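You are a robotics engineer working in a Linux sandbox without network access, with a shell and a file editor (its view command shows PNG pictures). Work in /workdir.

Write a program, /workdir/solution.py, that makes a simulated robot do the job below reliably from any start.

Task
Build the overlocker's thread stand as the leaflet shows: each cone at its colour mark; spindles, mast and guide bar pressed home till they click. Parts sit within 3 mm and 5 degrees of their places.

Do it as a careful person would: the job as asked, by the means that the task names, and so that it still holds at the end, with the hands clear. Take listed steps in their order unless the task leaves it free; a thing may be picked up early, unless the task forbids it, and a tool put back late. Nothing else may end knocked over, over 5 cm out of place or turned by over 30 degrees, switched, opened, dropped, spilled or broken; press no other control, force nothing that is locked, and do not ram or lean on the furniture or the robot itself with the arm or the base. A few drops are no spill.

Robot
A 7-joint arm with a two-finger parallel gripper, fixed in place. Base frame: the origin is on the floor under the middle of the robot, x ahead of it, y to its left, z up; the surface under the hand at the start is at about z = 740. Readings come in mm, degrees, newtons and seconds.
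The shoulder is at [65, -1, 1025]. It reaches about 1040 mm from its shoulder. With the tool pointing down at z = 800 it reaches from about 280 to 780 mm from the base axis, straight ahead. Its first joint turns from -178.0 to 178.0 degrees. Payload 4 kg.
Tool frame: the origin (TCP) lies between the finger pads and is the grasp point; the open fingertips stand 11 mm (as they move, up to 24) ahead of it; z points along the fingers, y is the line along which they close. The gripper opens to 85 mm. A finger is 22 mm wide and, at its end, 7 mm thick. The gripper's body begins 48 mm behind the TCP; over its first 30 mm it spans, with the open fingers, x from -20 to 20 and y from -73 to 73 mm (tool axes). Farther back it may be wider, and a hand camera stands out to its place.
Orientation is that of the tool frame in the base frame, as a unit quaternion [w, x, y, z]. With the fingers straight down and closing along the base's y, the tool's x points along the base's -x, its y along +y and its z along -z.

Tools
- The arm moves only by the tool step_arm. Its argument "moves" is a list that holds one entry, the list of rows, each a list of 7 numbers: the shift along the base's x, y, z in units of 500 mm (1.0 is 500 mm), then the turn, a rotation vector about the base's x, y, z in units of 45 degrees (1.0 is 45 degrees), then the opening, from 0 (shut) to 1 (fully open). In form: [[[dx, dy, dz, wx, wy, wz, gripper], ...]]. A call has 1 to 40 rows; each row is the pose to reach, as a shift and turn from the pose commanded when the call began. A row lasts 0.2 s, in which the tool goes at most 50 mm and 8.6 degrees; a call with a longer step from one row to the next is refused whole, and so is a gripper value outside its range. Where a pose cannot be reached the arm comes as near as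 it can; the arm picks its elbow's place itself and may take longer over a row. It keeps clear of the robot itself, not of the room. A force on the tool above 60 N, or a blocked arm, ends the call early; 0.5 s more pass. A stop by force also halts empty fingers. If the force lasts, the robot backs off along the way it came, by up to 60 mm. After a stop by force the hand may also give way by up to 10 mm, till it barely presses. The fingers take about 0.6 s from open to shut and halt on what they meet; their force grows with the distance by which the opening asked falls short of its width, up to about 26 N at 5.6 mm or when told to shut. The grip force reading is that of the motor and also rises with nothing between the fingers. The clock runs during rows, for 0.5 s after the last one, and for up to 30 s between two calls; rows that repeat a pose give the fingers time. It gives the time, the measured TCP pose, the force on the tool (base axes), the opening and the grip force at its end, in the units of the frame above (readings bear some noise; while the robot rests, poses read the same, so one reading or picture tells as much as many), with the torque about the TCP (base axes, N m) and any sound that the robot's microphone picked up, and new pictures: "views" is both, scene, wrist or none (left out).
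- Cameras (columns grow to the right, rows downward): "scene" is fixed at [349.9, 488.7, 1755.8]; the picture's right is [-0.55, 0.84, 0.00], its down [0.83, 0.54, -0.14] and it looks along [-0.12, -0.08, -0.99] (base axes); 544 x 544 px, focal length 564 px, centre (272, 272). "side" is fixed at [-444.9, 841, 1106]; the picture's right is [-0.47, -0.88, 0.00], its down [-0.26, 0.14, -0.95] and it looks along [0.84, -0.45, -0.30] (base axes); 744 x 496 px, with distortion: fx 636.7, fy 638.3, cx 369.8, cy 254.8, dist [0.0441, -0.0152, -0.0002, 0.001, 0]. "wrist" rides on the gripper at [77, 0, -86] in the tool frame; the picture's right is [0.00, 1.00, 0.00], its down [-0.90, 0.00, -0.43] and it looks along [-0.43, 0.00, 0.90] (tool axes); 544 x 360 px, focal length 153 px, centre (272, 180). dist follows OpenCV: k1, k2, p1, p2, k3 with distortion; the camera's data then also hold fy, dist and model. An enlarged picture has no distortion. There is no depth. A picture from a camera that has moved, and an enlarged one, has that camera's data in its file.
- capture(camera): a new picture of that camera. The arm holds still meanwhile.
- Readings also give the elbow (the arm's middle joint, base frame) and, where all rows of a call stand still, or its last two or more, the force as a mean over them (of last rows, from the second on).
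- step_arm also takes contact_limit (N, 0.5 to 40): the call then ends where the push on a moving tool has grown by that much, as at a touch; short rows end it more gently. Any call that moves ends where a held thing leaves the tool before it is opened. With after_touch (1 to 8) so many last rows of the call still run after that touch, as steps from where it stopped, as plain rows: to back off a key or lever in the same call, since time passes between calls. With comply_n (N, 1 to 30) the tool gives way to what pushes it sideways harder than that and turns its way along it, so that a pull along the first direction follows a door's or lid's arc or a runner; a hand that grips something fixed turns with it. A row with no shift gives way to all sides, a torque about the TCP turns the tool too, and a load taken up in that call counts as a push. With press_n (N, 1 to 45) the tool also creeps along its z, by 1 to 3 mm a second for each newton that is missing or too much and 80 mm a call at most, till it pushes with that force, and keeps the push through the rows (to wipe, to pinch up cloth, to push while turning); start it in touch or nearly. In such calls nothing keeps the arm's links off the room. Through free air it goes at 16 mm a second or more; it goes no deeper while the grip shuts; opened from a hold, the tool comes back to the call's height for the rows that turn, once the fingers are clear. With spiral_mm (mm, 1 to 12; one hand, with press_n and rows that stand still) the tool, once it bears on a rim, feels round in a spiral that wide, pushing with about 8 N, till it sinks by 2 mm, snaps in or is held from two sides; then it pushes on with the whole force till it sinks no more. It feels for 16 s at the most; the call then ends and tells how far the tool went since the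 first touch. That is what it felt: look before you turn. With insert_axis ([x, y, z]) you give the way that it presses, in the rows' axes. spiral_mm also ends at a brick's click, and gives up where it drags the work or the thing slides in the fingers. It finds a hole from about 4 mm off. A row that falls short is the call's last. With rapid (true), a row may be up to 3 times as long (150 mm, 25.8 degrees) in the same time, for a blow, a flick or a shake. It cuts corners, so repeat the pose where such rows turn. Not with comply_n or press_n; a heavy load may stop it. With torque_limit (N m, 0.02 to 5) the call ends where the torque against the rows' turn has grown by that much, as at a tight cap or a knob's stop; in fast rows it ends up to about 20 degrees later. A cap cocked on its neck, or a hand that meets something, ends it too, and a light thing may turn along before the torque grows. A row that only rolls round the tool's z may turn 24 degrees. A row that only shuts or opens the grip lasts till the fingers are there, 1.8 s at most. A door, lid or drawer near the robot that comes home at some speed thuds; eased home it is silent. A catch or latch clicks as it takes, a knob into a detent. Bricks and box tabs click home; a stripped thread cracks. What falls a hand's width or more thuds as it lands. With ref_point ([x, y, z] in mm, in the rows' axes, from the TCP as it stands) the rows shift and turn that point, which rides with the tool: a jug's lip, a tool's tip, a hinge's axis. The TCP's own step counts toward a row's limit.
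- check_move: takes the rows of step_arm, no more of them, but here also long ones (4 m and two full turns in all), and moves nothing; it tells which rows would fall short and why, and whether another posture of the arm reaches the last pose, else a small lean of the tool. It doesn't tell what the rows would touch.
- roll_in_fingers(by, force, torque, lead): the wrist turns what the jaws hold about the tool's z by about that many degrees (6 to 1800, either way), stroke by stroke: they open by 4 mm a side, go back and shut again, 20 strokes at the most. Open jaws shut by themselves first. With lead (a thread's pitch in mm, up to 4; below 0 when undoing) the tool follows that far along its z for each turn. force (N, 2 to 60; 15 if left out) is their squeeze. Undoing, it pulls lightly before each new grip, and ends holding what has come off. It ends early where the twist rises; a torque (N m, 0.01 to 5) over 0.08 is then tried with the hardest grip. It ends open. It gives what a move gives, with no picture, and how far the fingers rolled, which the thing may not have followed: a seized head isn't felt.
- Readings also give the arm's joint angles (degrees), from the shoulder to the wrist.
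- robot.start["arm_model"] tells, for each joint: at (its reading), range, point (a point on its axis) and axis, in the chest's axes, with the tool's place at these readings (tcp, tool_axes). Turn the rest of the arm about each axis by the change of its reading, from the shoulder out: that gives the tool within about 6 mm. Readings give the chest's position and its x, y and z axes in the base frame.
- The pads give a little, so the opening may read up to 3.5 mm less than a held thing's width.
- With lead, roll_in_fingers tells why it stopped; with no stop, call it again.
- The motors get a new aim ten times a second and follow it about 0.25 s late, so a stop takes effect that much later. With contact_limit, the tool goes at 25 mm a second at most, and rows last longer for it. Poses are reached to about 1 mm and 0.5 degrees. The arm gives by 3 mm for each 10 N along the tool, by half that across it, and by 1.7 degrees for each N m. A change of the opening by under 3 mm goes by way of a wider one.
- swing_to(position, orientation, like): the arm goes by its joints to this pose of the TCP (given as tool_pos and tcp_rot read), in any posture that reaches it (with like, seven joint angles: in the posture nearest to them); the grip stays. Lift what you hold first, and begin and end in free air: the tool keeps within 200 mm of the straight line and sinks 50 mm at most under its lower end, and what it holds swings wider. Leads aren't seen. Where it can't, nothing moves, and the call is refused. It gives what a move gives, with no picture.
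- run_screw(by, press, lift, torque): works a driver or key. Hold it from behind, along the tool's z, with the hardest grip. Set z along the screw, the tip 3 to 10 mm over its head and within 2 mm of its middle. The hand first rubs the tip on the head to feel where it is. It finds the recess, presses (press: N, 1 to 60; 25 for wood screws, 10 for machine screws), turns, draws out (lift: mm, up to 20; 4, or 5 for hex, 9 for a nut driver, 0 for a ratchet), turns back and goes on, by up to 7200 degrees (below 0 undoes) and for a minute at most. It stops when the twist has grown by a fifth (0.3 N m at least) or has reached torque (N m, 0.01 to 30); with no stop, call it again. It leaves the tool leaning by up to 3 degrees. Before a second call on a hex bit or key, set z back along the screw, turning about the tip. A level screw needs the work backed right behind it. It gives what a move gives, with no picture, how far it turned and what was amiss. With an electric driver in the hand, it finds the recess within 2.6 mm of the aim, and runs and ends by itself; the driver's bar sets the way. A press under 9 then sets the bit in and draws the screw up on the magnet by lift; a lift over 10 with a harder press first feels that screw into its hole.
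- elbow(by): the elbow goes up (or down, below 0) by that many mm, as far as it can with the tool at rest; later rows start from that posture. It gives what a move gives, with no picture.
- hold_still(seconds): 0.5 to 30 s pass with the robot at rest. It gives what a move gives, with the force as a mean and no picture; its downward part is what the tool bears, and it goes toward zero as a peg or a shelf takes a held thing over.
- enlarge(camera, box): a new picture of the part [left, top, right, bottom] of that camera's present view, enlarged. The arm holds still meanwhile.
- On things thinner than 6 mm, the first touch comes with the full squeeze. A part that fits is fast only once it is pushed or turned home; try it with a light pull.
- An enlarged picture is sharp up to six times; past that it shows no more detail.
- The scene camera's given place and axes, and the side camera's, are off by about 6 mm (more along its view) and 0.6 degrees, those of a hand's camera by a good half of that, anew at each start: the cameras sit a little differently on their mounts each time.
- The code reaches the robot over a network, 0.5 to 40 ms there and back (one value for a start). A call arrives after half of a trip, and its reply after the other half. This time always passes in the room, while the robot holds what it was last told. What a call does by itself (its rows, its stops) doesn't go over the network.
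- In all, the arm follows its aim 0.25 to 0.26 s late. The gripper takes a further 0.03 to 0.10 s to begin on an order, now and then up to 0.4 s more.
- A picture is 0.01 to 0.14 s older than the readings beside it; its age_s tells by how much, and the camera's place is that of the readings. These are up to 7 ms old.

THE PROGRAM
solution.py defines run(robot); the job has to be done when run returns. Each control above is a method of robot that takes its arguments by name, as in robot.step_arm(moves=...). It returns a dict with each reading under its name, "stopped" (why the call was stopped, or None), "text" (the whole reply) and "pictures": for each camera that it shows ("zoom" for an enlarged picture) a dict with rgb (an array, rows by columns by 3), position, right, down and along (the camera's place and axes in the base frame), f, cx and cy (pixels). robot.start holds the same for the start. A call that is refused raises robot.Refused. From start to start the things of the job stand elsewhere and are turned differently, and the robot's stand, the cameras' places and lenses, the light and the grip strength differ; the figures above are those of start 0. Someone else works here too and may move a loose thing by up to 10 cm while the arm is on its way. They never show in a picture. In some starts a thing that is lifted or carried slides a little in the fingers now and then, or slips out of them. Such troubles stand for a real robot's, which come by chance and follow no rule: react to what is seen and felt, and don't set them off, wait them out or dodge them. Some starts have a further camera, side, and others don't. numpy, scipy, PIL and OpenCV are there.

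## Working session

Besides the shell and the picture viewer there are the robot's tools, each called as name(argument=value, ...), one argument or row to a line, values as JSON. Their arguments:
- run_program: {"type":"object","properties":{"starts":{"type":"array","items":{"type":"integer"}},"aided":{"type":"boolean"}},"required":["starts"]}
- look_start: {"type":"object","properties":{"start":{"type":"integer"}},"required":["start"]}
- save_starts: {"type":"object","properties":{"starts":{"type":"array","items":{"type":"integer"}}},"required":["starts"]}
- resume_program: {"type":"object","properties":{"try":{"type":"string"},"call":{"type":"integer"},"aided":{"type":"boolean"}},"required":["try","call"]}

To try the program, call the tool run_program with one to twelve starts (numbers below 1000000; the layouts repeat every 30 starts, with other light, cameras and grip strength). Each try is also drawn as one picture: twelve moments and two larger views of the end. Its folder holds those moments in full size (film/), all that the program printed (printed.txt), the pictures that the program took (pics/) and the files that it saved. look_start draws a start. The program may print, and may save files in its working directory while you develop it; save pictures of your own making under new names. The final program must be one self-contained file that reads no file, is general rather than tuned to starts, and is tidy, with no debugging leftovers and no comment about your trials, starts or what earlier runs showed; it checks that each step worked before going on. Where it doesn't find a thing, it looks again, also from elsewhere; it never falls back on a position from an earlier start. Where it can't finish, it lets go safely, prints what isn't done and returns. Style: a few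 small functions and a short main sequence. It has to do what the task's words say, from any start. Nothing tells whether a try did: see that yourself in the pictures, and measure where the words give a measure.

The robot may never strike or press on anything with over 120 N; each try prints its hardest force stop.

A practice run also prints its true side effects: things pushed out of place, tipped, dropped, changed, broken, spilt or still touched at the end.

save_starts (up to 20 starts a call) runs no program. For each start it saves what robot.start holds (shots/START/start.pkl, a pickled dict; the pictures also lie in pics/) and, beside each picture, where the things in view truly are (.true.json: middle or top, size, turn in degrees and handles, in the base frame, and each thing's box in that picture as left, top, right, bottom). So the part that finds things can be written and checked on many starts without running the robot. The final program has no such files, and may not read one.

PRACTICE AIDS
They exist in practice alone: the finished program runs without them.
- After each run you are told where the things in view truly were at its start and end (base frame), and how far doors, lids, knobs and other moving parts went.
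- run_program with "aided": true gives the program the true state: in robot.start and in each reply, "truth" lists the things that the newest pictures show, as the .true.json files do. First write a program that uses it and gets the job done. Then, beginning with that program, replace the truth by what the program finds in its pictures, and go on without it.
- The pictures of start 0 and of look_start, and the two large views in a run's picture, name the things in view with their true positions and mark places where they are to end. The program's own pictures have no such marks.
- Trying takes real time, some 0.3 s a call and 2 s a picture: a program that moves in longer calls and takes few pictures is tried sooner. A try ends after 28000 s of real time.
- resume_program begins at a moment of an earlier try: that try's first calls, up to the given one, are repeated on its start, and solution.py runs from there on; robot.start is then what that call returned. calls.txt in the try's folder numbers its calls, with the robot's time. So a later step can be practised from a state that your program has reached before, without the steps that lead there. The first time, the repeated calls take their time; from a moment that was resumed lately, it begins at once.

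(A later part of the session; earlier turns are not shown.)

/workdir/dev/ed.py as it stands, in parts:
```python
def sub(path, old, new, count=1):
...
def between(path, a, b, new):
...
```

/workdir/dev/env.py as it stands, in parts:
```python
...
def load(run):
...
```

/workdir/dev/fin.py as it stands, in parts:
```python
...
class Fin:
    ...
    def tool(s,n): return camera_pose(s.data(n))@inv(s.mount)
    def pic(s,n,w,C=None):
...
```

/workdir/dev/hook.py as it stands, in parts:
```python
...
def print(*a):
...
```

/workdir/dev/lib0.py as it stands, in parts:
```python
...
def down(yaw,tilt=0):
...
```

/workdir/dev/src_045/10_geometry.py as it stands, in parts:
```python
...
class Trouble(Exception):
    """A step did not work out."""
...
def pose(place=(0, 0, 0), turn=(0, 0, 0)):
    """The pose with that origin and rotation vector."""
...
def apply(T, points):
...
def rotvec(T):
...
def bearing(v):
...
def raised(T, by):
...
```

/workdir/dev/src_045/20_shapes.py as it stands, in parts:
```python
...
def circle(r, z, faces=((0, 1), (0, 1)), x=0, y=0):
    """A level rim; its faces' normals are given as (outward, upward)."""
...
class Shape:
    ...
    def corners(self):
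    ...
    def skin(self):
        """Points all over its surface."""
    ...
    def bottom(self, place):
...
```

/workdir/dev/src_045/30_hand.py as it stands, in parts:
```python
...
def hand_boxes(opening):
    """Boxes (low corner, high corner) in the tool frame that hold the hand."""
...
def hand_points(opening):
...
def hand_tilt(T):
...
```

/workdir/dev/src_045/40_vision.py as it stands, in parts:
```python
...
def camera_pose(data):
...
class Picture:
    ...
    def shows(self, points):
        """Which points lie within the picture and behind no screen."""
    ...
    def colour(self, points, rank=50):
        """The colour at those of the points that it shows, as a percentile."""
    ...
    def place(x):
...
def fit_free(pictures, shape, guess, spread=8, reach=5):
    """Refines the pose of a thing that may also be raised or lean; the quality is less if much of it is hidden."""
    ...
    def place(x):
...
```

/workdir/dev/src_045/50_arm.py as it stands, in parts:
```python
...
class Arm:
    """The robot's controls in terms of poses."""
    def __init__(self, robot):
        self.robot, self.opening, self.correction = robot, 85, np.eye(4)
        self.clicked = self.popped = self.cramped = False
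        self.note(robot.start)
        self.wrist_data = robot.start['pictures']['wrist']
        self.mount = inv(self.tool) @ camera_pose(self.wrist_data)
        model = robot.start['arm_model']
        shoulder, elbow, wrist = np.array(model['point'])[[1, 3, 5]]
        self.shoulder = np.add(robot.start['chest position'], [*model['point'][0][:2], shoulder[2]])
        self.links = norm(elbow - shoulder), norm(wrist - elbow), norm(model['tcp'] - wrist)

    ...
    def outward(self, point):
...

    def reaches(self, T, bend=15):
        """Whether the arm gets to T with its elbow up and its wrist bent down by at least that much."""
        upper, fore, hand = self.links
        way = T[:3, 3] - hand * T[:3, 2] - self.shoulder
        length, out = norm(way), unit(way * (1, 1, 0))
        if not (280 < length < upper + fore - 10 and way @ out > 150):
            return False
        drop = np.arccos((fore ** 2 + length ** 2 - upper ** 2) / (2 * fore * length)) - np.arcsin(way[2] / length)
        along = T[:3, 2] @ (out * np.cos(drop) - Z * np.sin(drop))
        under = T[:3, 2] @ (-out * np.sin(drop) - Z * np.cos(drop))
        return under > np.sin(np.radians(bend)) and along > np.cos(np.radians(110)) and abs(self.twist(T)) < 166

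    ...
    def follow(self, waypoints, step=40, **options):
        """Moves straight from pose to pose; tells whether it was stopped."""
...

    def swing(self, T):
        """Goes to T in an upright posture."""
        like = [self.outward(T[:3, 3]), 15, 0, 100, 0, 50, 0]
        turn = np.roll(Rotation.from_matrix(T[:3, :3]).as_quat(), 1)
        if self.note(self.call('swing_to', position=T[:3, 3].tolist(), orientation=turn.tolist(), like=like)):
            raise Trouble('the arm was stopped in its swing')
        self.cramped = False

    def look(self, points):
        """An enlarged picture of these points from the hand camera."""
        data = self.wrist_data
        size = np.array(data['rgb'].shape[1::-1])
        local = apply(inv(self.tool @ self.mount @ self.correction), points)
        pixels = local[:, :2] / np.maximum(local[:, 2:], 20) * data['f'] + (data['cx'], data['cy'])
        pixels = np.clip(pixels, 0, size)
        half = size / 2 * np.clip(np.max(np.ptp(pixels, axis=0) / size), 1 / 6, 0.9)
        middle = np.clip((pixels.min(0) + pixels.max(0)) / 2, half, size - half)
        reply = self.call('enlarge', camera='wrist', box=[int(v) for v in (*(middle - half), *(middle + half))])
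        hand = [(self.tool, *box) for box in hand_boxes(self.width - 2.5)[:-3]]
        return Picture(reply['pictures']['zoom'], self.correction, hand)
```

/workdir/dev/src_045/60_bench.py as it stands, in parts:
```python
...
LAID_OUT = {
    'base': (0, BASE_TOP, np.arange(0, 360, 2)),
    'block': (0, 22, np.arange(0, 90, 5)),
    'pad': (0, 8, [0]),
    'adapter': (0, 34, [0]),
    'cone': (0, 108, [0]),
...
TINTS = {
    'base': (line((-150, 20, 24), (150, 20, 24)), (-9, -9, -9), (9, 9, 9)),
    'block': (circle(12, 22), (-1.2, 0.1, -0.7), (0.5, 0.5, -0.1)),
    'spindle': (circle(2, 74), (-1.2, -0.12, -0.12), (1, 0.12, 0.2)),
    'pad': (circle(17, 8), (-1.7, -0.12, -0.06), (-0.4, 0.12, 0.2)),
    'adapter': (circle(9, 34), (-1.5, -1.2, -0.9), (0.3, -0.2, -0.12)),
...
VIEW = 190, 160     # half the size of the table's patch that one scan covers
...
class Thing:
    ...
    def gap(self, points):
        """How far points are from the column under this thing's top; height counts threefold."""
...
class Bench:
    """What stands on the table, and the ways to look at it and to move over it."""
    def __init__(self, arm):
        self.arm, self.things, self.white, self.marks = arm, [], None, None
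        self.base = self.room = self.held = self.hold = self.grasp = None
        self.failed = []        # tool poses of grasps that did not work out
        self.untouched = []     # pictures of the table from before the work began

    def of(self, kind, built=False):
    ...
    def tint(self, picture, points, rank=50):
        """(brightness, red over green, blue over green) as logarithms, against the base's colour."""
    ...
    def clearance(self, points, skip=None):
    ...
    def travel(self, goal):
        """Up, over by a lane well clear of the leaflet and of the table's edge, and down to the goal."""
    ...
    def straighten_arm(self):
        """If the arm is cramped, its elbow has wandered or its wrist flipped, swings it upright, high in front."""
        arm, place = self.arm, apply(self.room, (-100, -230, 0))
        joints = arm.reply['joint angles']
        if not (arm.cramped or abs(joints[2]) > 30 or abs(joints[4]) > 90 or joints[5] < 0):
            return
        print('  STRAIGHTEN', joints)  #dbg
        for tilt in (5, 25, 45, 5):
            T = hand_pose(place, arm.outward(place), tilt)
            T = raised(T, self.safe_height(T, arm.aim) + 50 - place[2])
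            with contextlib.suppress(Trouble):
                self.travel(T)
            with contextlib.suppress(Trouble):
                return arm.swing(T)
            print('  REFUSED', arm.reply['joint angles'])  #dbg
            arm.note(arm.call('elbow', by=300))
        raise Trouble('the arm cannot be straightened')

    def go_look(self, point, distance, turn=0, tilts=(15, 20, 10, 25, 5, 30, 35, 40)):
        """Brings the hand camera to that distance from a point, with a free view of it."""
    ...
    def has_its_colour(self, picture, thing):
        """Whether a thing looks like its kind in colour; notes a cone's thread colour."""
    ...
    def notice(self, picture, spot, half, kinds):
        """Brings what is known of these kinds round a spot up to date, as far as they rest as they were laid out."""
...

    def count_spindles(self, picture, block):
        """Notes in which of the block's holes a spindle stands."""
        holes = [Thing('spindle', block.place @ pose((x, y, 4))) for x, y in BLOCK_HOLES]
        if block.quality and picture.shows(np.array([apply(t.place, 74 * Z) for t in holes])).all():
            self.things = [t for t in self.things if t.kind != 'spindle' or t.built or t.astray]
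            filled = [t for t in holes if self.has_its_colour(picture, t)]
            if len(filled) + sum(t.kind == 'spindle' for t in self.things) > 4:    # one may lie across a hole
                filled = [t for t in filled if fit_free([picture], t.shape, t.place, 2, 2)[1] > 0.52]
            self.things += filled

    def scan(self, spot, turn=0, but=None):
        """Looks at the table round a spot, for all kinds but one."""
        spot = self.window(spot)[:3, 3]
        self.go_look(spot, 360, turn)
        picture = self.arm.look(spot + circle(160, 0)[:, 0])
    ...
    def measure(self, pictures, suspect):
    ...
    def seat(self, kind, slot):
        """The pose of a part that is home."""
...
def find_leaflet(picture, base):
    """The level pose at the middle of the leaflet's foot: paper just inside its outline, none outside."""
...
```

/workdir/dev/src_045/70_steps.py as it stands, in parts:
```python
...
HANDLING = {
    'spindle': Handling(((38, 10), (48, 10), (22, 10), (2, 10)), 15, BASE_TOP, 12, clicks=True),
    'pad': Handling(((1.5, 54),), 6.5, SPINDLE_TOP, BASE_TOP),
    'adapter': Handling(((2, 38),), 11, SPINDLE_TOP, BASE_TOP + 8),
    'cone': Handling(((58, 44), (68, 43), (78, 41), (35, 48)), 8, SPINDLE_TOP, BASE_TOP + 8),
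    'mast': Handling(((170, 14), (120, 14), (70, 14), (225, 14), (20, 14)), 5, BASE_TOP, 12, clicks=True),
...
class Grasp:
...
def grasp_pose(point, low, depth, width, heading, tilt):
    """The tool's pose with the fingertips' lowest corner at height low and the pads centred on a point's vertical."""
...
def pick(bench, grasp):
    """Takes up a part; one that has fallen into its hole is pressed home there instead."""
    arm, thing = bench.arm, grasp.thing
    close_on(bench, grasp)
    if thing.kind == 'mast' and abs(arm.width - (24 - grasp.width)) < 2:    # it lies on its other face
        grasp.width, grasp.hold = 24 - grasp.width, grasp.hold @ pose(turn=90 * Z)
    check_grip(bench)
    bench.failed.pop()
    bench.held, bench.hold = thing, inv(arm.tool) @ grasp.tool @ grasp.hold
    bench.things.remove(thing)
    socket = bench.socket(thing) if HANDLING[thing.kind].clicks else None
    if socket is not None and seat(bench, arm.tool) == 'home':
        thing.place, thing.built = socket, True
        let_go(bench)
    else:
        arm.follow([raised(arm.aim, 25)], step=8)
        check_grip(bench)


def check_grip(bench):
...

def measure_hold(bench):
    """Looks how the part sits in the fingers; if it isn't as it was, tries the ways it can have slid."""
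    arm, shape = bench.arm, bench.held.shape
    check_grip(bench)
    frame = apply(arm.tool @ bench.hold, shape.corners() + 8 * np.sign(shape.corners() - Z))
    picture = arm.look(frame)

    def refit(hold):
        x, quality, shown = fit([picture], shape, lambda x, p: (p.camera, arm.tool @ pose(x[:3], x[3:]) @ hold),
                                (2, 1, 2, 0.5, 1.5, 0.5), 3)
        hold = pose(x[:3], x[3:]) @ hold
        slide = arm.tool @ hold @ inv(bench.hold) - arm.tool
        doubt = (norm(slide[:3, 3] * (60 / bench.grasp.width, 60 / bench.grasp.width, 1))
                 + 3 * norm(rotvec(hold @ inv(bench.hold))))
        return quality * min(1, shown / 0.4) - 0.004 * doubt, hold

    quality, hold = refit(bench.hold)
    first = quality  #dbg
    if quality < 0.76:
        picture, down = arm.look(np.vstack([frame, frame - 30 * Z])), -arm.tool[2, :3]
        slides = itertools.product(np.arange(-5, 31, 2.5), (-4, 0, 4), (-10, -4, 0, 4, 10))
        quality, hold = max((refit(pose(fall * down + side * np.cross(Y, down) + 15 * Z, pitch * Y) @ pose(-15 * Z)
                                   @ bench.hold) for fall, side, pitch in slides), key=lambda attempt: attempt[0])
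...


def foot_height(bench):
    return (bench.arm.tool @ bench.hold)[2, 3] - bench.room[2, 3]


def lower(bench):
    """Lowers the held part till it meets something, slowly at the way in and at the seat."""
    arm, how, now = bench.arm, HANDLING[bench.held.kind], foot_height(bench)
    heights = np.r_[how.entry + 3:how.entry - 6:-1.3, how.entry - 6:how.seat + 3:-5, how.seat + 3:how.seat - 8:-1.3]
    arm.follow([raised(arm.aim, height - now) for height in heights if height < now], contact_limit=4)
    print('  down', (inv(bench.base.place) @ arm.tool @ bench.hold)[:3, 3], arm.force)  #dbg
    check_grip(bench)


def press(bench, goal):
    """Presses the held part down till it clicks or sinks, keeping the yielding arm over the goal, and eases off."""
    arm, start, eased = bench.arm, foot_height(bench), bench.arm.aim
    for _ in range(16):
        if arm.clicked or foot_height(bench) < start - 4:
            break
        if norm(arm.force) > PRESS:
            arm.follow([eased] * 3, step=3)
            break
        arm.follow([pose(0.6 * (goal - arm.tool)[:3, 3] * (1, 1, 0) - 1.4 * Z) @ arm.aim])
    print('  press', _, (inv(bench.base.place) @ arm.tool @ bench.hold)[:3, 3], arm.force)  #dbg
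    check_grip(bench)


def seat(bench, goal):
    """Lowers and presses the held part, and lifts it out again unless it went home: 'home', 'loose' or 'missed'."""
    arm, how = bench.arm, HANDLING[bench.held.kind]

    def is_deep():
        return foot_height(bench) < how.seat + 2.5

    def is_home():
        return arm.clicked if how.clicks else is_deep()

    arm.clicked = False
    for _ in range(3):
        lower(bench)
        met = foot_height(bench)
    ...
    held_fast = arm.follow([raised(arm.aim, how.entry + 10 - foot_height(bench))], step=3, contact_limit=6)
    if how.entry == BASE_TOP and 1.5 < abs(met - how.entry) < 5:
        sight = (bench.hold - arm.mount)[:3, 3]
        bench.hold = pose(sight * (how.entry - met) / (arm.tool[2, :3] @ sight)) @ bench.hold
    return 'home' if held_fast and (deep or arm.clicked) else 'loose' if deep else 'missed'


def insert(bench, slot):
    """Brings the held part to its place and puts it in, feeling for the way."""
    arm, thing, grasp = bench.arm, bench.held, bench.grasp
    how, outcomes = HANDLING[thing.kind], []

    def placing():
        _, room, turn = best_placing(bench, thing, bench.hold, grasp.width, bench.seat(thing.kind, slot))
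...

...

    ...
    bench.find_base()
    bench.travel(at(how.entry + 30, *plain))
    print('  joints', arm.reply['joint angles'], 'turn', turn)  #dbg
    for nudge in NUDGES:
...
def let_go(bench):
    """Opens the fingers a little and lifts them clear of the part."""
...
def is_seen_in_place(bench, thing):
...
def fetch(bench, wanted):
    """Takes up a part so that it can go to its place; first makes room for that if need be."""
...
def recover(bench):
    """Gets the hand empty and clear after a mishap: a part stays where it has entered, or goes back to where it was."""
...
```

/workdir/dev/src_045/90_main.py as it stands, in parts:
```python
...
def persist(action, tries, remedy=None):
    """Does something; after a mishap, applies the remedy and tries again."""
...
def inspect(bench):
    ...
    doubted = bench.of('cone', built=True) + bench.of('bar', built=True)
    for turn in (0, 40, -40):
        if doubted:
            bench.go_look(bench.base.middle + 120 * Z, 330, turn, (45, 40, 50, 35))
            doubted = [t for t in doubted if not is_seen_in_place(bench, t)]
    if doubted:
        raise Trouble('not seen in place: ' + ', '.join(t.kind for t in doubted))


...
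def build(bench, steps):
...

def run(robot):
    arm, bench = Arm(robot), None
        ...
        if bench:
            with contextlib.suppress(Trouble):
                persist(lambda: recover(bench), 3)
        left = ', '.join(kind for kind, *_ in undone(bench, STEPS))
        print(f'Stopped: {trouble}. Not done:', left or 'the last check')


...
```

```bash
cd /workdir/dev && cat > t53.py <<'E'
from fin import *
def scan(F,kind,w,ns,hold0,falls,pitches,top=4):
    shape=SHAPES[kind]; pics=[F.pic(n,w) for n in ns]
    for p,n in zip(pics,ns): p.tool=F.tool(n)
    T=pics[0].tool; up=pose(turn=-hand_tilt(T)*Y)
    b0=shape.bottom(T@hold0)
    for fall in falls:
        res=[]
        for side,pitch in itertools.product((-4,0,4),pitches):
            h=pose(15*Z)@up@pose(side*X,pitch*Y)@inv(up)@pose(-15*Z)@hold0
            h=inv(T)@raised(T@h,b0-fall-shape.bottom(T@h))
            m=lambda x:up@pose(x[:3],x[3:])@inv(up)@h
            x,q,s=fit(pics,shape,lambda x,p:(p.camera,p.tool@m(x)),(2,1,.3,.5,1.5,.5),3)
            E=m(x)@inv(hold0)
            res.append((round(q,2),round(s,2),round(rotvec(E)[1],1),round((inv(up)@(m(x)-hold0)[:,3])[0],1)))
        res.sort(reverse=True); out=[]
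        for r in res:
            if all(abs(r[3]-o[3])>1.2 for o in out): out.append(r)
        print(ns,fall,[tuple(map(float,o)) for o in out[:top]])
F=Fin('045_start70',70)
h0=inv(F.tool(595))@F.B@pose((-1,-20,54))
scan(F,'mast',13.8,(591,),h0,range(20,40,3),np.arange(-12,12.1,1.5))
scan(F,'mast',13.8,(596,599),h0,range(20,40,3),np.arange(-12,12.1,1.5))
scan(F,'mast',13.8,(719,721),h0,range(20,40,3),np.arange(-12,12.1,1.5))
F=Fin('045_start65',65)
h0=inv(F.tool(153))@F.B@pose((91.2,0,54))
scan(F,'spindle',10,(153,),h0,(-3,0,3,6,12),np.arange(-12,12.1,3))
scan(F,'spindle',10,(193,),h0,(-9,-6,-3,0,3,6,12,18),np.arange(-18,18.1,3))
E
time python3 t53.py
```

```text
(591,) 20 [(0.79, 0.26, -3.3, -8.8), (0.72, 0.33, -0.3, -1.5), (0.47, 0.31, 1.0, 1.9), (0.45, 0.41, 0.8, 5.3)]
(591,) 23 [(0.86, 0.26, -2.8, -8.3), (0.5, 0.44, 5.5, 11.0), (0.47, 0.31, -0.4, -1.6), (0.39, 0.33, 1.0, 2.5)]
(591,) 26 [(0.81, 0.3, -2.6, -7.9), (0.58, 0.35, 0.6, 0.8), (0.57, 0.26, 1.2, -0.6), (0.47, 0.35, -0.4, 2.5)]
(591,) 29 [(0.73, 0.28, -3.5, -7.4), (0.52, 0.5, 3.4, 5.3), (0.4, 0.89, 9.8, 24.2), (0.4, 0.37, -0.5, 1.9)]
(591,) 32 [(0.79, 0.26, -1.2, -6.9), (0.68, 0.46, 2.2, 1.8), (0.6, 0.37, 1.2, -0.4), (0.53, 0.28, -0.3, -1.6)]
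(591,) 35 [(0.86, 0.39, -0.9, -6.4), (0.67, 0.28, -0.4, -1.9), (0.46, 0.48, 2.1, 6.2), (0.45, 0.57, 3.7, 10.7)]
(591,) 38 [(0.88, 0.46, -0.4, -6.0), (0.76, 0.31, -0.5, -1.8), (0.57, 0.39, 0.8, 2.0), (0.52, 0.54, 2.1, 5.5)]
(596, 599) 20 [(0.69, 0.44, -3.5, -8.4), (0.63, 0.43, -5.5, -16.9), (0.61, 0.41, -7.3, -24.0), (0.59, 0.41, -8.7, -28.8)]
(596, 599) 23 [(0.68, 0.44, -6.3, -16.7), (0.62, 0.48, -4.4, -9.3), (0.62, 0.46, -4.1, -8.1), (0.59, 0.41, -8.6, -25.4)]
(596, 599) 26 [(0.72, 0.43, -0.7, -7.6), (0.62, 0.56, 1.1, 0.4), (0.62, 0.48, -0.4, -4.7), (0.58, 0.44, -3.2, -8.8)]
(596, 599) 29 [(0.87, 0.43, -1.3, -7.1), (0.8, 0.5, -0.7, -4.3), (0.72, 0.4, -3.3, -15.8), (0.56, 0.46, 1.9, -1.8)]
(596, 599) 32 [(0.96, 0.44, -1.8, -6.8), (0.94, 0.44, -2.0, -8.0), (0.86, 0.39, -5.2, -20.4), (0.84, 0.52, -1.2, -3.9)]
(596, 599) 35 [(0.81, 0.5, -2.4, -6.3), (0.76, 0.42, -4.0, -12.8), (0.75, 0.41, -4.5, -15.2), (0.74, 0.46, -2.6, -7.6)]
(596, 599) 38 [(0.84, 0.46, -2.9, -6.0), (0.78, 0.43, -3.2, -7.3), (0.76, 0.43, -5.1, -14.9), (0.65, 0.48, -0.1, -2.9)]
(719, 721) 20 [(0.78, 0.34, -8.5, -22.0), (0.68, 0.34, -11.3, -35.9), (0.62, 0.36, -9.2, -27.4), (0.62, 0.36, -10.2, -32.3)]
(719, 721) 23 [(0.71, 0.35, -11.8, -33.9), (0.7, 0.37, -10.1, -27.0), (0.7, 0.31, -11.5, -30.0), (0.69, 0.44, -4.4, -21.2)]
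(719, 721) 26 [(0.85, 0.44, -5.0, -20.8), (0.85, 0.43, -6.2, -26.4), (0.77, 0.44, -5.6, -23.7), (0.56, 0.55, -1.6, -5.6)]
(719, 721) 29 [(0.96, 0.43, -5.4, -20.5), (0.86, 0.41, -6.7, -26.0), (0.74, 0.46, -4.3, -15.4), (0.68, 0.37, -8.1, -30.2)]
(719, 721) 32 [(0.97, 0.36, -10.6, -37.7), (0.96, 0.43, -6.1, -20.1), (0.92, 0.35, -9.8, -34.7), (0.85, 0.37, -8.3, -29.1)]
(719, 721) 35 [(0.84, 0.45, -7.0, -19.5), (0.78, 0.42, -8.2, -25.3), (0.78, 0.37, -11.2, -36.6), (0.74, 0.43, -7.6, -22.8)]
(719, 721) 38 [(0.81, 0.44, -7.4, -19.3), (0.74, 0.43, -8.9, -24.8), (0.72, 0.44, -6.0, -22.4), (0.64, 0.46, -4.6, -15.9)]
(153,) -3 [(0.95, 0.55, -0.2, -0.1), (0.73, 0.63, 3.0, 4.2), (0.69, 0.45, -5.5, -6.8), (0.65, 0.59, 8.6, 11.4)]
(153,) 0 [(0.95, 0.49, 0.5, -1.0), (0.7, 0.43, -5.2, -8.3), (0.66, 0.42, -8.3, -12.5), (0.65, 0.4, -10.3, -15.2)]
(153,) 3 [(0.89, 0.49, 1.5, -1.7), (0.71, 0.44, -5.8, -10.7), (0.7, 0.43, -8.1, -13.7), (0.56, 0.53, 5.5, 4.3)]
(153,) 6 [(0.95, 0.51, 1.6, -2.5), (0.54, 0.53, 5.6, 2.7), (0.53, 0.46, 11.9, 9.9), (0.51, 0.53, 8.5, 5.1)]
(153,) 12 [(0.67, 0.61, -10.5, -4.2), (0.57, 0.51, 5.9, -0.5), (0.53, 0.49, -2.7, -5.6), (0.52, 0.54, 8.9, 3.0)]
(193,) -9 [(0.91, 0.43, -6.1, -2.6), (0.71, 0.58, -20.8, -22.0), (0.7, 0.58, -15.4, -17.1), (0.69, 0.38, -14.4, -11.7)]
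(193,) -6 [(0.94, 0.44, -5.8, -3.3), (0.73, 0.6, -19.8, -22.0), (0.7, 0.43, -2.6, 0.8), (0.69, 0.6, -16.8, -18.0)]
(193,) -3 [(0.97, 0.45, -5.4, -4.1), (0.72, 0.49, -19.1, -22.4), (0.71, 0.41, -12.0, -13.0), (0.68, 0.36, 14.4, 19.9)]
(193,) 0 [(0.94, 0.47, -4.8, -4.9), (0.79, 0.52, -19.3, -23.9), (0.72, 0.42, -11.8, -14.1), (0.66, 0.37, 14.5, 18.7)]
(193,) 3 [(0.97, 0.49, -4.5, -5.6), (0.79, 0.44, -11.5, -14.9), (0.65, 0.33, 17.8, 20.3), (0.64, 0.32, 14.8, 16.9)]
(193,) 6 [(0.95, 0.49, -4.1, -6.4), (0.7, 0.43, -11.1, -15.9), (0.65, 0.33, 18.6, 18.6), (0.6, 0.45, 9.1, 9.6)]
(193,) 12 [(0.9, 0.54, -3.3, -7.9), (0.69, 0.59, -18.8, -16.8), (0.69, 0.45, 8.7, 5.1), (0.63, 0.49, 6.8, 2.8)]
(193,) 18 [(0.77, 0.56, -5.1, -9.6), (0.64, 0.5, 6.0, 4.9), (0.62, 0.44, 11.8, 6.4), (0.57, 0.51, 8.8, 8.2)]
real	0m17.672s
user	0m17.665s
sys	0m0.120s
```

```bash
cd /workdir/dev && grep -h ' hold ' ../runs/04[0-4]*/out.txt ../runs/03*/out.txt 2>/dev/null | sed 's/.*\] \([0-9.]* [0-9.]* [0-9.]*\).*/\1/' | python3 -c "
import sys,numpy as np
A=np.array([list(map(float,l.split()[:3])) for l in sys.stdin])
for lo,hi in ((0,11.5),(11.5,16),(16,33.5),(33.5,39.5),(39.5,49),(49,60)):
    B=A[(A[:,2]>lo)&(A[:,2]<=hi)]
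    if len(B): print(lo,hi,len(B),'first',np.percentile(B[:,0],(0,5,25,50)).round(2),'w',np.percentile(B[:,2],(0,50,100)))
"
cat > t54.py <<'E'
from fin import *
F=Fin('045_start65',65); print((F.mount@F.C)[:3,3])
for n,x0 in ((93,-84.5),(122,89.3),(153,91.4)):
  T=F.tool(n); L=inv(F.B)@T
  h0=inv(T)@F.B@pose((L[0,3],L[1,3]+2,54))
  for w in (8.5,9,9.5,10,11,12):
    x,q,s=fit([F.pic(n,w)],SHAPES['spindle'],lambda x,p:(p.camera,T@pose(x[:3],x[3:])@h0),(2,1,2,.5,1.5,.5),3); print(n,w,x,round(q,2),round(s,2))
E
python3 t54.py; cat e13.py
```

```text
0 11.5 81 first [0.35 0.65 0.79 0.85] w [ 9.   9.9 10.2]
11.5 16 9 first [0.77 0.77 0.78 0.81] w [14.  14.  14.2]
16 33.5 9 first [0.79 0.8  0.82 0.84] w [31.6 32.  32.1]
33.5 39.5 61 first [0.14 0.88 0.91 0.94] w [33.9 37.5 38.7]
39.5 49 43 first [0.69 0.73 0.78 0.8 ] w [41.6 44.2 45.8]
49 60 56 first [0.84 0.85 0.88 0.92] w [51.1 53.2 54.1]
[ 75.02  -1.5  -81.66]
93 8.5 [ 0.24 -0.69  0.29 -0.2   0.17 -0.04] 0.97 0.37
93 9 [ 0.11 -1.09  0.37 -0.57  0.25 -0.11] 1.0 0.46
93 9.5 [ 0.44 -0.71  0.06 -0.22  0.1  -0.05] 0.95 0.47
93 10 [ 0.03 -1.08  0.48 -0.56  0.26 -0.11] 0.98 0.53
93 11 [-0.18 -1.15  0.74 -0.58  0.33 -0.11] 0.98 0.67
93 12 [-0.23 -1.15  0.81 -0.58  0.34 -0.11] 0.98 0.68
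122 8.5 [ 0.17 -0.68  0.02 -0.24  0.39 -0.07] 0.96 0.34
122 9 [ 0.19 -0.67 -0.01 -0.25  0.4  -0.07] 0.94 0.41
122 9.5 [ 0.2  -0.71 -0.   -0.3   0.39 -0.09] 0.95 0.47
122 10 [ 0.34 -0.57 -0.23 -0.15  0.37 -0.04] 0.97 0.51
122 11 [ 0.55 -0.65 -0.42 -0.24  0.29 -0.07] 0.94 0.6
122 12 [ 0.12 -0.8   0.11 -0.35  0.39 -0.1 ] 0.83 0.68
153 8.5 [-1.05 -1.2  -0.92 -0.06  0.33 -0.03] 1.0 0.37
153 9 [-0.97 -1.19 -0.97 -0.07  0.28 -0.03] 0.97 0.41
153 9.5 [-0.97 -1.18 -0.97 -0.07  0.28 -0.03] 0.97 0.44
153 10 [-0.57 -0.72 -1.5   0.34  0.2   0.08] 0.94 0.46
153 11 [-1.21 -1.21 -0.74 -0.05  0.38 -0.02] 0.98 0.63
153 12 [-1.3  -1.2  -0.59 -0.04  0.39 -0.02] 0.98 0.65
# slips while a part goes down its post: the fingers open for a moment in mid-way and shut again
LIMIT=1100
def prepare(b,left):
    arm=b.arm;rng=np.random.default_rng(int(abs(b.base.place[0,3])*10)+1);armed=[0];call=arm.call
    def dropping(control,**k):
        if control=='step_arm' and armed[0] and b.held and len(k['moves'][0])>7:
            rows=k['moves'][0];wide=min(1,(arm.width+6)/85)
            if armed[0]=='down' and k.get('contact_limit')==4:
                r=int(rng.integers(5,11));armed[0]=0
                rep=call(control,**dict(k,moves=[rows[:r]]))
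                rep=dict(call(control,moves=[[[0,0,0,0,0,0,wide]]+[[0]*7]*6],views='wrist'));rep['stopped']='emulated'
                print('DROP down',b.held.kind,r,len(rows),apply(inv(b.base.place),rep['tool_pos']),rep['grip_width']);return rep
            if armed[0]=='early' and 'contact_limit' not in k and foot_height(b)>15:
                r=int(rng.integers(1,len(rows)//2));armed[0]=0
                k['moves']=[rows[:r]+[[*row[:6],wide] for row in rows[r:r+3]]]
                call(control,**k);rep=dict(call(control,moves=[[[0,0,0,0,0,0,wide]]*2+[[0]*7]*6],views='wrist'));rep['stopped']='emulated'
                print('DROP early',b.held.kind,r,len(rows),apply(inv(b.base.place),rep['tool_pos']),rep['grip_width']);return rep
        return call(control,**k)
    arm.call=dropping
    for i,step in enumerate(left):
        armed[0]=DROPS.get(i,0)
        persist(lambda:build(b,left[:i+1]),8,lambda:recover(b))
    return []
DROPS={1:'down',5:'down',7:'early',9:'down',11:'early',13:'down',15:'early',16:'down',17:'down'}
```

```bash
cd /workdir/dev && cat > t55.py <<'E'
from fin import *
import types
F=Fin('045_start65',65)
def fake(F,kind,ns,w,h0,gw):
    T=F.tool(ns[0]); seq=list(ns)
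    arm=types.SimpleNamespace(tool=T,width=w,look=lambda pts:F.pic(seq.pop(0) if len(seq)>1 else seq[0],w))
    return types.SimpleNamespace(arm=arm,held=Thing(kind,np.eye(4)),hold=h0,grasp=types.SimpleNamespace(width=gw))
if __name__=='__main__':
  for n in (93,122,153):
    at=grasp_pose((0,0),38,15,10,90,10 if n==93 else 15); h0=inv(at)@pose(turn=bearing(at[:3,1])*Z)
    print((inv(F.B)@F.tool(n)@h0)[:3,3])
    for w in (7.5,8.5,9.5):
        b=fake(F,'spindle',(n,n+1) if n>93 else (n,),w,h0,10); measure_hold(b)
E
python3 t55.py
```

```text
[-84.02   1.5   54.32]
  hold [-0.6  -1.08  1.62] [-0.14  0.37 -0.03] 0.71 0.87 7.5 
  hold [ 0.43 -1.14  0.46] [-0.2   0.02 -0.04] 0.94 0.94 8.5 
  hold [ 0.39 -1.13  0.52] [-0.21  0.03 -0.05] 0.92 0.92 9.5 
[89.98 -0.72 55.01]
  hold [-1.6  -1.2   1.47] [-0.26  0.43 -0.08] 0.72 0.72 7.5 
  hold [-0.48 -0.76  0.11] [0.09 0.19 0.01] 0.84 0.84 8.5 
  hold [-0.43 -0.79  0.05] [ 0.03  0.17 -0.  ] 0.89 0.89 9.5 
[91.41  0.91 55.18]
  hold [-4.16 -1.34  2.27] [-0.27  0.78 -0.06] 0.56 0.61 7.5 SLID
  hold [-1.5  -1.24 -0.87] [-0.25  0.25 -0.08] 0.88 0.88 8.5 
  hold [-1.5  -1.23 -0.88] [-0.27  0.24 -0.09] 0.95 0.95 9.5 
```

```bash
cd /workdir && cat dev/ed.py; grep -c REFUSED runs/0[34]*/out.txt | grep -v ':0' | head -20; grep -h -A1 'STRAIGHTEN' runs/04*/out.txt runs/03*/out.txt | grep -E 'STRAIGHTEN|REFUSED' | sed 's/.*\] *\(STR\|REF\)/\1/' | awk -F'[][,]' '{ if ($4>45||$4<-45||/REF/) print}' | head -30; python3 -c "
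import pickle;s=pickle.load(open('shots/70/start.pkl','rb'));print(s['arm_model'],s['chest position'],s['chest axes'],s['joint angles'],s['tool_pos'],s['tcp_rot'])"
```

```text
def sub(path, old, new, count=1):
    s=open(path).read()
    assert s.count(old)>=1, (path, old[:60])
    open(path,'w').write(s.replace(old,new,count))
def between(path, a, b, new):
    s=open(path).read(); i=s.index(a); j=s.index(b,i) if b else len(s)
    open(path,'w').write(s[:i]+new+s[j:])
runs/035_start22/out.txt:1
runs/036_start6/out.txt:1
runs/037_start11/out.txt:2
runs/037_start19/out.txt:1
STRAIGHTEN [106.3, 59.2, 59.0, 67.7, -23.9, 71.4, -78.9]
STRAIGHTEN [-20.5, 20.7, -50.1, 100.6, 17.2, 66.6, 145.3]
STRAIGHTEN [100.1, 62.5, 56.3, 55.7, -23.3, 76.3, -80.4]
STRAIGHTEN [90.2, 67.3, 56.1, 40.7, -25.2, 83.2, -81.5]
STRAIGHTEN [118.1, 53.9, 64.0, 113.1, -38.2, 30.0, -39.5]
STRAIGHTEN [90.4, 71.9, 55.7, 34.8, -34.0, 78.4, -64.4]
STRAIGHTEN [-20.2, 53.1, -58.5, 128.9, 34.4, 23.3, 62.3]
STRAIGHTEN [107.0, 59.3, 60.1, 68.5, -24.8, 70.8, -78.5]
STRAIGHTEN [-8.3, 39.5, -58.2, 144.8, -11.2, -40.3, 44.1]
STRAIGHTEN [-9.7, 40.0, -59.8, 144.9, -12.1, -40.0, 46.0]
STRAIGHTEN [-9.3, 40.5, -59.8, 145.0, -11.9, -40.9, 46.1]
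STRAIGHTEN [-20.5, 20.7, -50.1, 100.6, 17.2, 66.6, 145.3]
STRAIGHTEN [99.9, 62.6, 55.9, 55.3, -22.8, 76.6, -81.0]
STRAIGHTEN [-34.4, 22.2, -62.5, 84.4, 19.7, 85.2, 152.1]
STRAIGHTEN [-35.3, 47.8, -77.0, 79.1, 46.3, 87.9, 142.1]
STRAIGHTEN [120.0, -44.4, 79.7, 90.7, 43.9, 96.6, 142.1]
STRAIGHTEN [-20.5, 20.7, -50.1, 100.6, 17.2, 66.6, 145.3]
STRAIGHTEN [-39.0, 25.5, -83.9, 88.6, 25.3, 88.6, 135.2]
STRAIGHTEN [91.4, 65.6, 51.8, 43.0, -21.1, 81.4, -82.5]
STRAIGHTEN [91.4, 65.8, 51.4, 42.3, -20.4, 82.0, -83.7]
STRAIGHTEN [71.6, 63.0, 48.7, 116.6, 33.3, -66.1, -47.7]
STRAIGHTEN [112.8, 80.7, 53.3, 29.7, -2.1, 78.2, -73.1]
STRAIGHTEN [45.9, 68.4, 54.8, 36.2, -24.5, 86.9, -86.3]
STRAIGHTEN [79.3, 77.1, 56.0, 53.3, -10.3, 59.7, -84.9]
STRAIGHTEN [91.7, 65.6, 52.2, 43.2, -21.4, 81.3, -82.5]
STRAIGHTEN [102.9, 89.3, 82.5, 114.1, 35.3, -45.4, -112.9]
STRAIGHTEN [115.3, 51.3, 87.2, 109.6, -111.0, 34.7, 70.2]
STRAIGHTEN [-20.5, 20.7, -50.1, 100.6, 17.2, 66.6, 145.3]
STRAIGHTEN [100.0, 62.4, 55.9, 55.5, -22.8, 76.4, -80.9]
REFUSED [45.9, 36.4, -60.0, 58.8, -147.1, -94.5, 158.8]
{'at': [-0.25, 27.01, -36.35, 79.74, 15.94, 78.37, 143.69], 'range': [[-175.0, 175.0], [-126.0, 126.0], [-175.0, 175.0], [2.0, 145.0], [-175.0, 175.0], [-117.0, 117.0], [-175.0, 175.0]], 'point': [[60.0, 0.0, -128.4], [60.0, -5.4, 0.0], [155.5, -12.2, 187.4], [247.7, -7.4, 376.6], [408.9, 118.6, 336.3], [492.4, 180.1, 315.0], [492.3, 180.3, 147.6]], 'axis': [[0.0, 0.0, 1.0], [0.0043, 1.0, 0.0], [-0.4542, 0.002, -0.8909], [-0.5246, 0.8077, 0.2692], [-0.7895, -0.5798, 0.2013], [-0.5919, 0.806, 0.0002], [-0.0001, -0.0003, 1.0]], 'slides': [False, False, False, False, False, False, False], 'tcp': [492.4, 180.4, 5.5], 'tool_axes': [[-1.0, 0.0002, -0.0001], [0.0002, 1.0, 0.0003], [0.0001, 0.0003, -1.0]]} [0.1, 0.1, 1024.7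] [[1.0, 0.0, 0.0], [0.0, 1.0, 0.0], [0.0, 0.0, 1.0]] [-0.2, 27.0, -36.4, 79.7, 15.9, 78.4, 143.7] [492.5, 180.6, 1030.6] [0.0, 0.0, 1.0, 0.0]
```

```bash
cd /workdir && cat > dev/p1.py <<'E'
import sys; sys.path.insert(0,'dev')
from ed import *
A,B,S,M='src/50_arm.py','src/60_bench.py','src/70_steps.py','src/90_main.py'
sub(A,"""        model = robot.start['arm_model']
""","""        self.model = model = robot.start['arm_model']
""")
sub(A,"""        self.mount = inv(self.tool) @ camera_pose(self.wrist_data)
""","""        self.first_tool, self.mount = self.tool, inv(self.tool) @ camera_pose(self.wrist_data)
""")
sub(A,'''    def reaches(self, T, bend=15):''','''    def tool_at(self, joints):
        """The tool's pose at these joint angles."""
        points = np.add(self.model['point'], self.reply['chest position'])
        turns = np.subtract(joints, self.model['at'])[:, None] * self.model['axis']
        return np.linalg.multi_dot([pose(at, turn) @ pose(-at) for at, turn in zip(points, turns)] + [self.first_tool])

    def reaches(self, T, bend=15):''')
sub(A,'''    def swing(self, T):
        """Goes to T in an upright posture."""
        like = [self.outward(T[:3, 3]), 15, 0, 100, 0, 50, 0]
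''','''    def swing(self, T, like=None):
        """Goes to T in an upright posture, or in one like that given."""
        like = like or [self.outward(T[:3, 3]), 15, 0, 100, 0, 50, 0]
''')
sub(A,"hand_boxes(self.width - 2.5)","hand_boxes(max(self.width, 10) - 2.5)")
sub(B,"for tilt in (5, 25, 45, 5):","for tilt in (5, 25, 45):")
sub(B,'''        raise Trouble('the arm cannot be straightened')
''','''        self.unwind([arm.outward(place), 0, 0, 90, 0, 60, 0])

    def unwind(self, goal):
        """Turns the joints to a goal in short swings, with the shoulder raised on the way so that all stays clear."""
        arm, load = self.arm, hand_points(85)
        if self.held:
            load = np.vstack([load, apply(self.hold, self.held.shape.skin())])

        def room(way):
            return min(60, *(self.clearance(apply(arm.tool_at(joints), load)) for joints in way))

        bow = np.outer(np.sin(np.linspace(0, np.pi, 13)), np.eye(7)[1])
        ways = [(np.linspace(arm.reply['joint angles'], goal, 13) - lift * bow)[1:] for lift in range(0, 61, 10)]
        print('  UNWIND', arm.reply['joint angles'], [round(room(w)) for w in ways])  #dbg
        for joints in max(ways, key=room):
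            arm.swing(arm.tool_at(joints), joints.tolist())
            print('   ', arm.reply['joint angles'], arm.tool[:3, 3], arm.force)  #dbg
''')
between(S,'def measure_hold(bench):','def lower(bench):','''def foot_height(bench):
    return (bench.arm.tool @ bench.hold)[2, 3] - bench.room[2, 3]


def feel_fall(bench):
    """Touches the base lightly with the held part's foot, to learn by how much the part has slid down."""
    arm = bench.arm
    arm.follow([raised(arm.aim, -50)], step=1.3, contact_limit=3)
    fall = foot_height(bench) - BASE_TOP
    print('  FELT', round(fall, 1), arm.force, arm.reply['stopped'] is not None)  #dbg
    arm.follow([raised(arm.aim, 30)], step=10)
    return fall


def slid(bench, hold, x):
    """A hold shifted (forward, sideways, down) and turned about the middle of the finger pads."""
    frame = pose(10 * Z, -hand_tilt(bench.arm.tool) * Y)
    return frame @ pose(x[:3], x[3:]) @ inv(frame) @ hold


def match_hold(bench, slides, felt=False):
    """(merit, hold) for the best match of the held part, near these (shift forward, fall, pitch) from its last hold."""
    arm, shape = bench.arm, bench.held.shape

    def guess(forward, fall, pitch):
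        turned = slid(bench, bench.hold, (forward, 0, 0, 0, pitch, 0))
        return slid(bench, turned, (0, 0, fall + (arm.tool @ (turned - bench.hold))[2, 3], 0, 0, 0))

    def refit(hold):
        x, quality, shown = fit(pictures, shape, lambda x, p: (p.camera, arm.tool @ slid(bench, hold, x)),
                                (2, 1, 0.2 if felt else 2, 0.5, 1.5, 0.5), 3)
        slide = slid(bench, hold, x) @ inv(bench.hold)
        weights = 60 / bench.grasp.width, 60 / bench.grasp.width, 1
        doubt = norm(arm.tool[:3, :3] @ slide[:3, 3] * weights) + 3 * norm(rotvec(slide))
        return quality * min(1, shown / 0.4) - doubt * (0.002 if felt else 0.004), slide @ bench.hold

    guesses, frame = [guess(*slide) for slide in slides], shape.corners() + 8 * np.sign(shape.corners() - Z)
    frames = [frame, frame[::2] * (2, 2, 1)] if bench.held.kind == 'mast' else [frame]    # its foot is far away
    pictures = [arm.look(np.vstack([apply(arm.tool @ hold, frame) for hold in guesses])) for frame in frames]
    return max(map(refit, guesses), key=lambda match: match[0])


def measure_hold(bench, over_base=False, doubted=False):
    """Looks how the part sits in the fingers; if it isn't as it was, tries the ways it can have slid."""
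    check_grip(bench)
    merit, hold = (0, None) if doubted else match_hold(bench, [(0, 0, 0)])
    first = merit  #dbg
    if merit < 0.76 and over_base:
        slides = itertools.product(range(-8, 9, 4), [feel_fall(bench)], np.arange(-15, 16, 1.5))
        merit, hold = match_hold(bench, slides, felt=True)
    elif merit < 0.76:
        merit, hold = match_hold(bench, itertools.product((-4, 0, 4), np.arange(-5, 31, 2.5), (-10, -4, 0, 4, 10)))
    E = hold @ inv(bench.hold)  #dbg
    print('  hold', E[:3, 3], rotvec(E), round(first, 2), round(merit, 2), bench.arm.width, 'SLID' * bool(norm(E[:3, 3]) > 3))  #dbg
    if merit < 0.5:
        raise Trouble(f'it is not clear how the {bench.held.kind} sits in the fingers')
    bench.hold = hold


''')
sub(S,'''    if how.entry == BASE_TOP and 1.5 < abs(met - how.entry) < 5:
        sight = (bench.hold - arm.mount)[:3, 3]
        bench.hold = pose(sight * (how.entry - met) / (arm.tool[2, :3] @ sight)) @ bench.hold
''','')
sub(S,'''    bench.travel(at(how.entry + 30, *plain))
''','''    bench.travel(at(how.entry + 30 + 40 * over_base, *plain))
    if over_base and arm.follow([at(how.entry + 30, *plain)], step=3, contact_limit=4):
        arm.follow([raised(arm.aim, 30)])
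''')
sub(S,'''    how, outcomes = HANDLING[thing.kind], []
''','''    how, outcomes = HANDLING[thing.kind], []
    over_base = how.entry == BASE_TOP
''')
sub(S,'''        measure_hold(bench)
        placing()
''','''        measure_hold(bench, over_base, doubted=over_base and bool(outcomes))
        placing()
''')
sub(B,'''            if len(filled) + sum(t.kind == 'spindle' for t in self.things) > 4:    # one may lie across a hole
''','''            disturbed = any(block.gap(T[None, :3, 3] * (1, 1, 0))[0] < 0 for T in self.failed)
            if disturbed or len(filled) + sum(t.kind == 'spindle' for t in self.things) > 4:    # one may lie across
''')
sub(M,'''    for turn in (0, 40, -40):
        if doubted:
            bench.go_look(bench.base.middle + 120 * Z, 330, turn, (45, 40, 50, 35))
            doubted = [t for t in doubted if not is_seen_in_place(bench, t)]
''','''    for tilts, turn in itertools.product(((45, 40, 50, 35), (30, 25)), (0, 40, -40)):
        if doubted:
            with contextlib.suppress(Trouble):
                bench.go_look(bench.base.middle + 120 * Z, 330, turn, tilts)
                doubted = [t for t in doubted if not is_seen_in_place(bench, t)]
''')
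sub(M,'''def run(robot):''','''def give_up(bench):
    """Leaves the hand empty and clear; a part that cannot be taken back is lowered onto what lies under it."""
    arm = bench.arm
    with contextlib.suppress(Trouble):
        persist(lambda: recover(bench), 3)
    with contextlib.suppress(Trouble):
        if bench.held:
            arm.follow([raised(arm.aim, bench.room[2, 3] - arm.aim[2, 3])], step=4, contact_limit=4)
            bench.held.place = arm.tool @ bench.hold
            let_go(bench)


def run(robot):''')
sub(M,'''            with contextlib.suppress(Trouble):
                persist(lambda: recover(bench), 3)
        left''','''            give_up(bench)
        left''')
E
python3 dev/p1.py && cd dev && cat > t56.py <<'E'
from fin import *
import env,types
def fake(F,kind,ns,w,h0,gw):
    T=F.tool(ns[0]); seq=list(ns)
    def look(pts):
        n=seq.pop(0); seq.append(n); p=F.pic(n,w); D=T@inv(F.tool(n)); p.camera=D@p.camera; p.screens=[(T,a,b) for _,a,b in p.screens]; return p
    arm=types.SimpleNamespace(tool=T,width=w,look=look)
    return types.SimpleNamespace(arm=arm,held=Thing(kind,np.eye(4)),hold=h0,grasp=types.SimpleNamespace(width=gw))
F=Fin('045_start65',65)
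at=grasp_pose((0,0),38,15,10,90,15); h0=inv(at)@pose(turn=bearing(at[:3,1])*Z)
for n,fall in ((122,0),(153,0),(193,-2),(277,-2)):
    env.feel_fall=lambda b:fall
    b=fake(F,'spindle',(n,),10,h0,10); measure_hold(b,True); print((inv(F.B)@F.tool(n)@(b.hold-h0))[:3,3])
F=Fin('045_start70',70)
h0=inv(F.tool(595))@F.B@pose((-1,-20,54))
for ns in ((596,599),(614,616),(719,721)):
    env.feel_fall=lambda b:31
    t=time.time();b=fake(F,'mast',ns,13.8,h0,14); measure_hold(b,True); print((inv(F.B)@F.tool(ns[0])@(b.hold-h0))[:3,3],time.time()-t)
E
python3 t56.py
cat > t57.py <<'E'
from fin import *
import types
F=Fin('045_start65',65)
b=Bench(types.SimpleNamespace()); b.base=Thing('base',F.B,built=True); b.things=[b.base]
o=F.pic(F.ns[0],85); b.white=o.colour(apply(F.B,TINTS['base'][0][:,0])); b.marks=np.array([b.tint(o, apply(F.B, circle(3, BASE_TOP, x=x, y=MARK_Y)[:, 0])) for x in HOLES]); b.room=find_leaflet(o,F.B)
for x in HOLES[:3]: b.things.append(Thing('spindle',b.seat('spindle',x),built=True))
spot=apply(F.B,(250,-205,0))
for n in F.ns[5:11]+[322,351,369,393,411,435,470,496]:
    p=F.pic(n,24); b.notice(p,spot,VIEW,[k for k in LAID_OUT if k!='base'])
    for block in b.of('block'):
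        holes=[Thing('spindle', block.place @ pose((x, y, 4))) for x, y in BLOCK_HOLES]
        if p.shows(np.array([apply(t.place, 74 * Z) for t in holes])).all(): print(n,[(bool(b.has_its_colour(p,t)),round(float(fit_free([p],t.shape,t.place,2,2)[1]),2)) for t in holes])
for ns in ((333,335,338),(378,380,382),(420,422,426)):
    sus=Thing('spindle',F.B@pose((222,-212,27))@pose(turn=90*Y)@pose(-37*Z))
    print([round(t.quality,2) for t in b.measure([F.pic(n,24) for n in ns],sus)])
E
python3 t57.py
```

```text
  hold [-0.54 -0.79  0.17] [0.06 0.2  0.01] 0.9 0.9 10 
[-0.85 -0.25 -0.3 ]
  hold [-1.37 -0.75 -1.1 ] [0.14 0.25 0.04] 0.9 0.9 10 
[-0.92 -1.34  0.73]
  hold [ 1.34 -0.66 -1.58] [ 0.09 -5.22  0.03] 0.57 0.93 10 
[-0.73 -5.03  1.7 ]
  hold [ 0.99 -0.7  -1.16] [ 0.09 -5.21  0.03] 0.61 0.9 10 
[-0.79 -5.21  1.24]
  hold [-27.23   0.26  13.88] [-0.03 -1.64 -0.07] 0.42 0.88 13.8 SLID
[  0.55  -6.9  -31.04] 1.9971845149993896
  hold [-26.64   0.4   13.64] [-0.1  -3.62 -0.21] 0.37 0.82 13.8 SLID
[  0.97 -12.58 -31.04] 2.0528759956359863
  hold [-26.45   0.25  11.22] [-0.05 -5.87 -0.07] 0.17 0.91 13.8 SLID
[  0.21 -20.23 -31.03] 1.9646961688995361
  leaflet 0.34320632
31 [(True, 0.62), (True, 0.76), (True, 0.79), (True, 0.75)]
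322 [(False, 0.16), (False, 0.14), (False, 0.16), (False, 0.09)]
351 [(True, 0.51), (False, 0.24), (True, 0.58), (False, 0.36)]
369 [(False, 0.25), (False, 0.17), (False, 0.16), (False, 0.1)]
393 [(True, 0.49), (False, 0.29), (True, 0.62), (False, 0.33)]
411 [(False, 0.21), (False, 0.18), (False, 0.16), (False, 0.1)]
435 [(True, 0.55), (False, 0.19), (True, 0.64), (False, 0.31)]
470 [(False, 0.25), (False, 0.19), (False, 0.18), (False, 0.24)]
496 [(True, 0.5), (False, 0.28), (True, 0.64), (False, 0.32)]
  examine [ 221.97 -206.13   29.67] 89.2 -180 0.61 True
   resting 0.47 1.0 [ 222.18 -205.7    26.92] 3.3
[np.float64(0.54)]
  examine [ 221.77 -206.2    29.64] 89.7 -180 0.61 True
   resting 0.4 1.0 [ 222.07 -205.95   26.92] 2.9
[np.float64(0.5)]
  examine [ 221.5  -206.13   28.89] 89.8 -180 0.59 True
   resting 0.48 1.0 [ 222.23 -206.12   26.92] 2.1
[np.float64(0.54)]
```

```bash
cd /workdir && cat > dev/p2.py <<'E'
import sys; sys.path.insert(0,'dev')
from ed import *
A,B,S,M='src/50_arm.py','src/60_bench.py','src/70_steps.py','src/90_main.py'
between(B,'    def count_spindles','    def scan(','''    def count_spindles(self, picture, block):
        """Notes in which of the block's holes the unused spindles stand; a fallen one may lie across other holes."""
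        def doubt(spindle):
            failures = sum(norm((T - spindle.place)[:2, 3]) < 15 for T in self.failed)
            return 0.1 * failures - fit_free([picture], spindle.shape, spindle.place, 2, 2)[1]

        holes = [Thing('spindle', block.place @ pose((x, y, 4))) for x, y in BLOCK_HOLES]
        if block.quality and picture.shows(np.array([apply(t.place, 74 * Z) for t in holes])).all():
            self.things = [t for t in self.things if t.kind != 'spindle' or t.built or t.astray]
            filled = [t for t in holes if self.has_its_colour(picture, t)
                      and all(norm(t.middle - known.middle) > 15 for known in self.of('spindle') if known.quality)]
            self.things += sorted(filled, key=doubt)[:self.unused_spindles]

''')
sub(B,"""        self.failed = []  ""","""        self.unused_spindles = 4
        self.failed = []  """)
sub(S,"""    bench.things.remove(thing)
    socket =""","""    bench.things.remove(thing)
    if thing.kind == 'spindle' and not thing.astray:
        bench.unused_spindles, thing.astray = bench.unused_spindles - 1, True
    socket =""")
E
python3 dev/p2.py; cat > dev/e16.py <<'E'
def prepare(b,left):
    arm=b.arm; r=norm(b.base.place[:2,3]); which=70 if abs(b.base.place[0,3]-430)<8 and abs(b.base.place[1,3]-575)<8 else 0
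    print('BASE',b.base.place[:3,3])
    fb=b.find_base; lie=[None]
    def find_base():
        fb()
        if lie[0] is not None: b.hold=slid(b,b.hold,lie[0]); print('LIE',lie[0]); lie[0]=None
    b.find_base=find_base
    def do(step,l=None):
        lie[0]=l; persist(lambda:build(b,[step]),8,lambda:recover(b))
    if which==70:
        t=fetch(b,Thing('mast',b.seat('mast',0)))
        b.travel(raised(arm.aim,330))
        try:
            b.unwind([36.5, 66.5, -126.1, 51.7, -86.2, -115, 173]); arm.cramped=True
        except Trouble as e: print('TROUBLE',e)
        persist(lambda:recover(b),3)
        do(left[16],(3,0,-31,0,3,0))
        do(left[0],(-3,0,-14,0,6,0))
    else:
        for k in range(4): do(left[k],(5,0,10,0,-4,0) if k==0 else None)
        do(left[16],(-2,0,-15,0,-7,0))
        for tilts, turn in itertools.product(((45, 40, 50, 35), (30, 25)), (0, 40, -40)):
            try: b.go_look(b.base.middle + 120 * Z, 330, turn, tilts); print('view ok',tilts,turn,arm.reply['joint angles'])
            except Trouble as e: print('TROUBLE',tilts,turn,e,arm.reply['joint angles'],arm.tool[:3,3])
    return []
_note=Arm.note
def note(self,reply,aim=None):
    if reply.get('stopped') and 'touch' not in str(reply['stopped']) and 'contact' not in str(reply['stopped']): print('   STOPPED',str(reply['stopped'])[:120],reply['joint angles'])
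    return _note(self,reply,aim)
Arm.note=note
E
sh mk.sh dev/e16.py
```

```text
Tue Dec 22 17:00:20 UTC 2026
```

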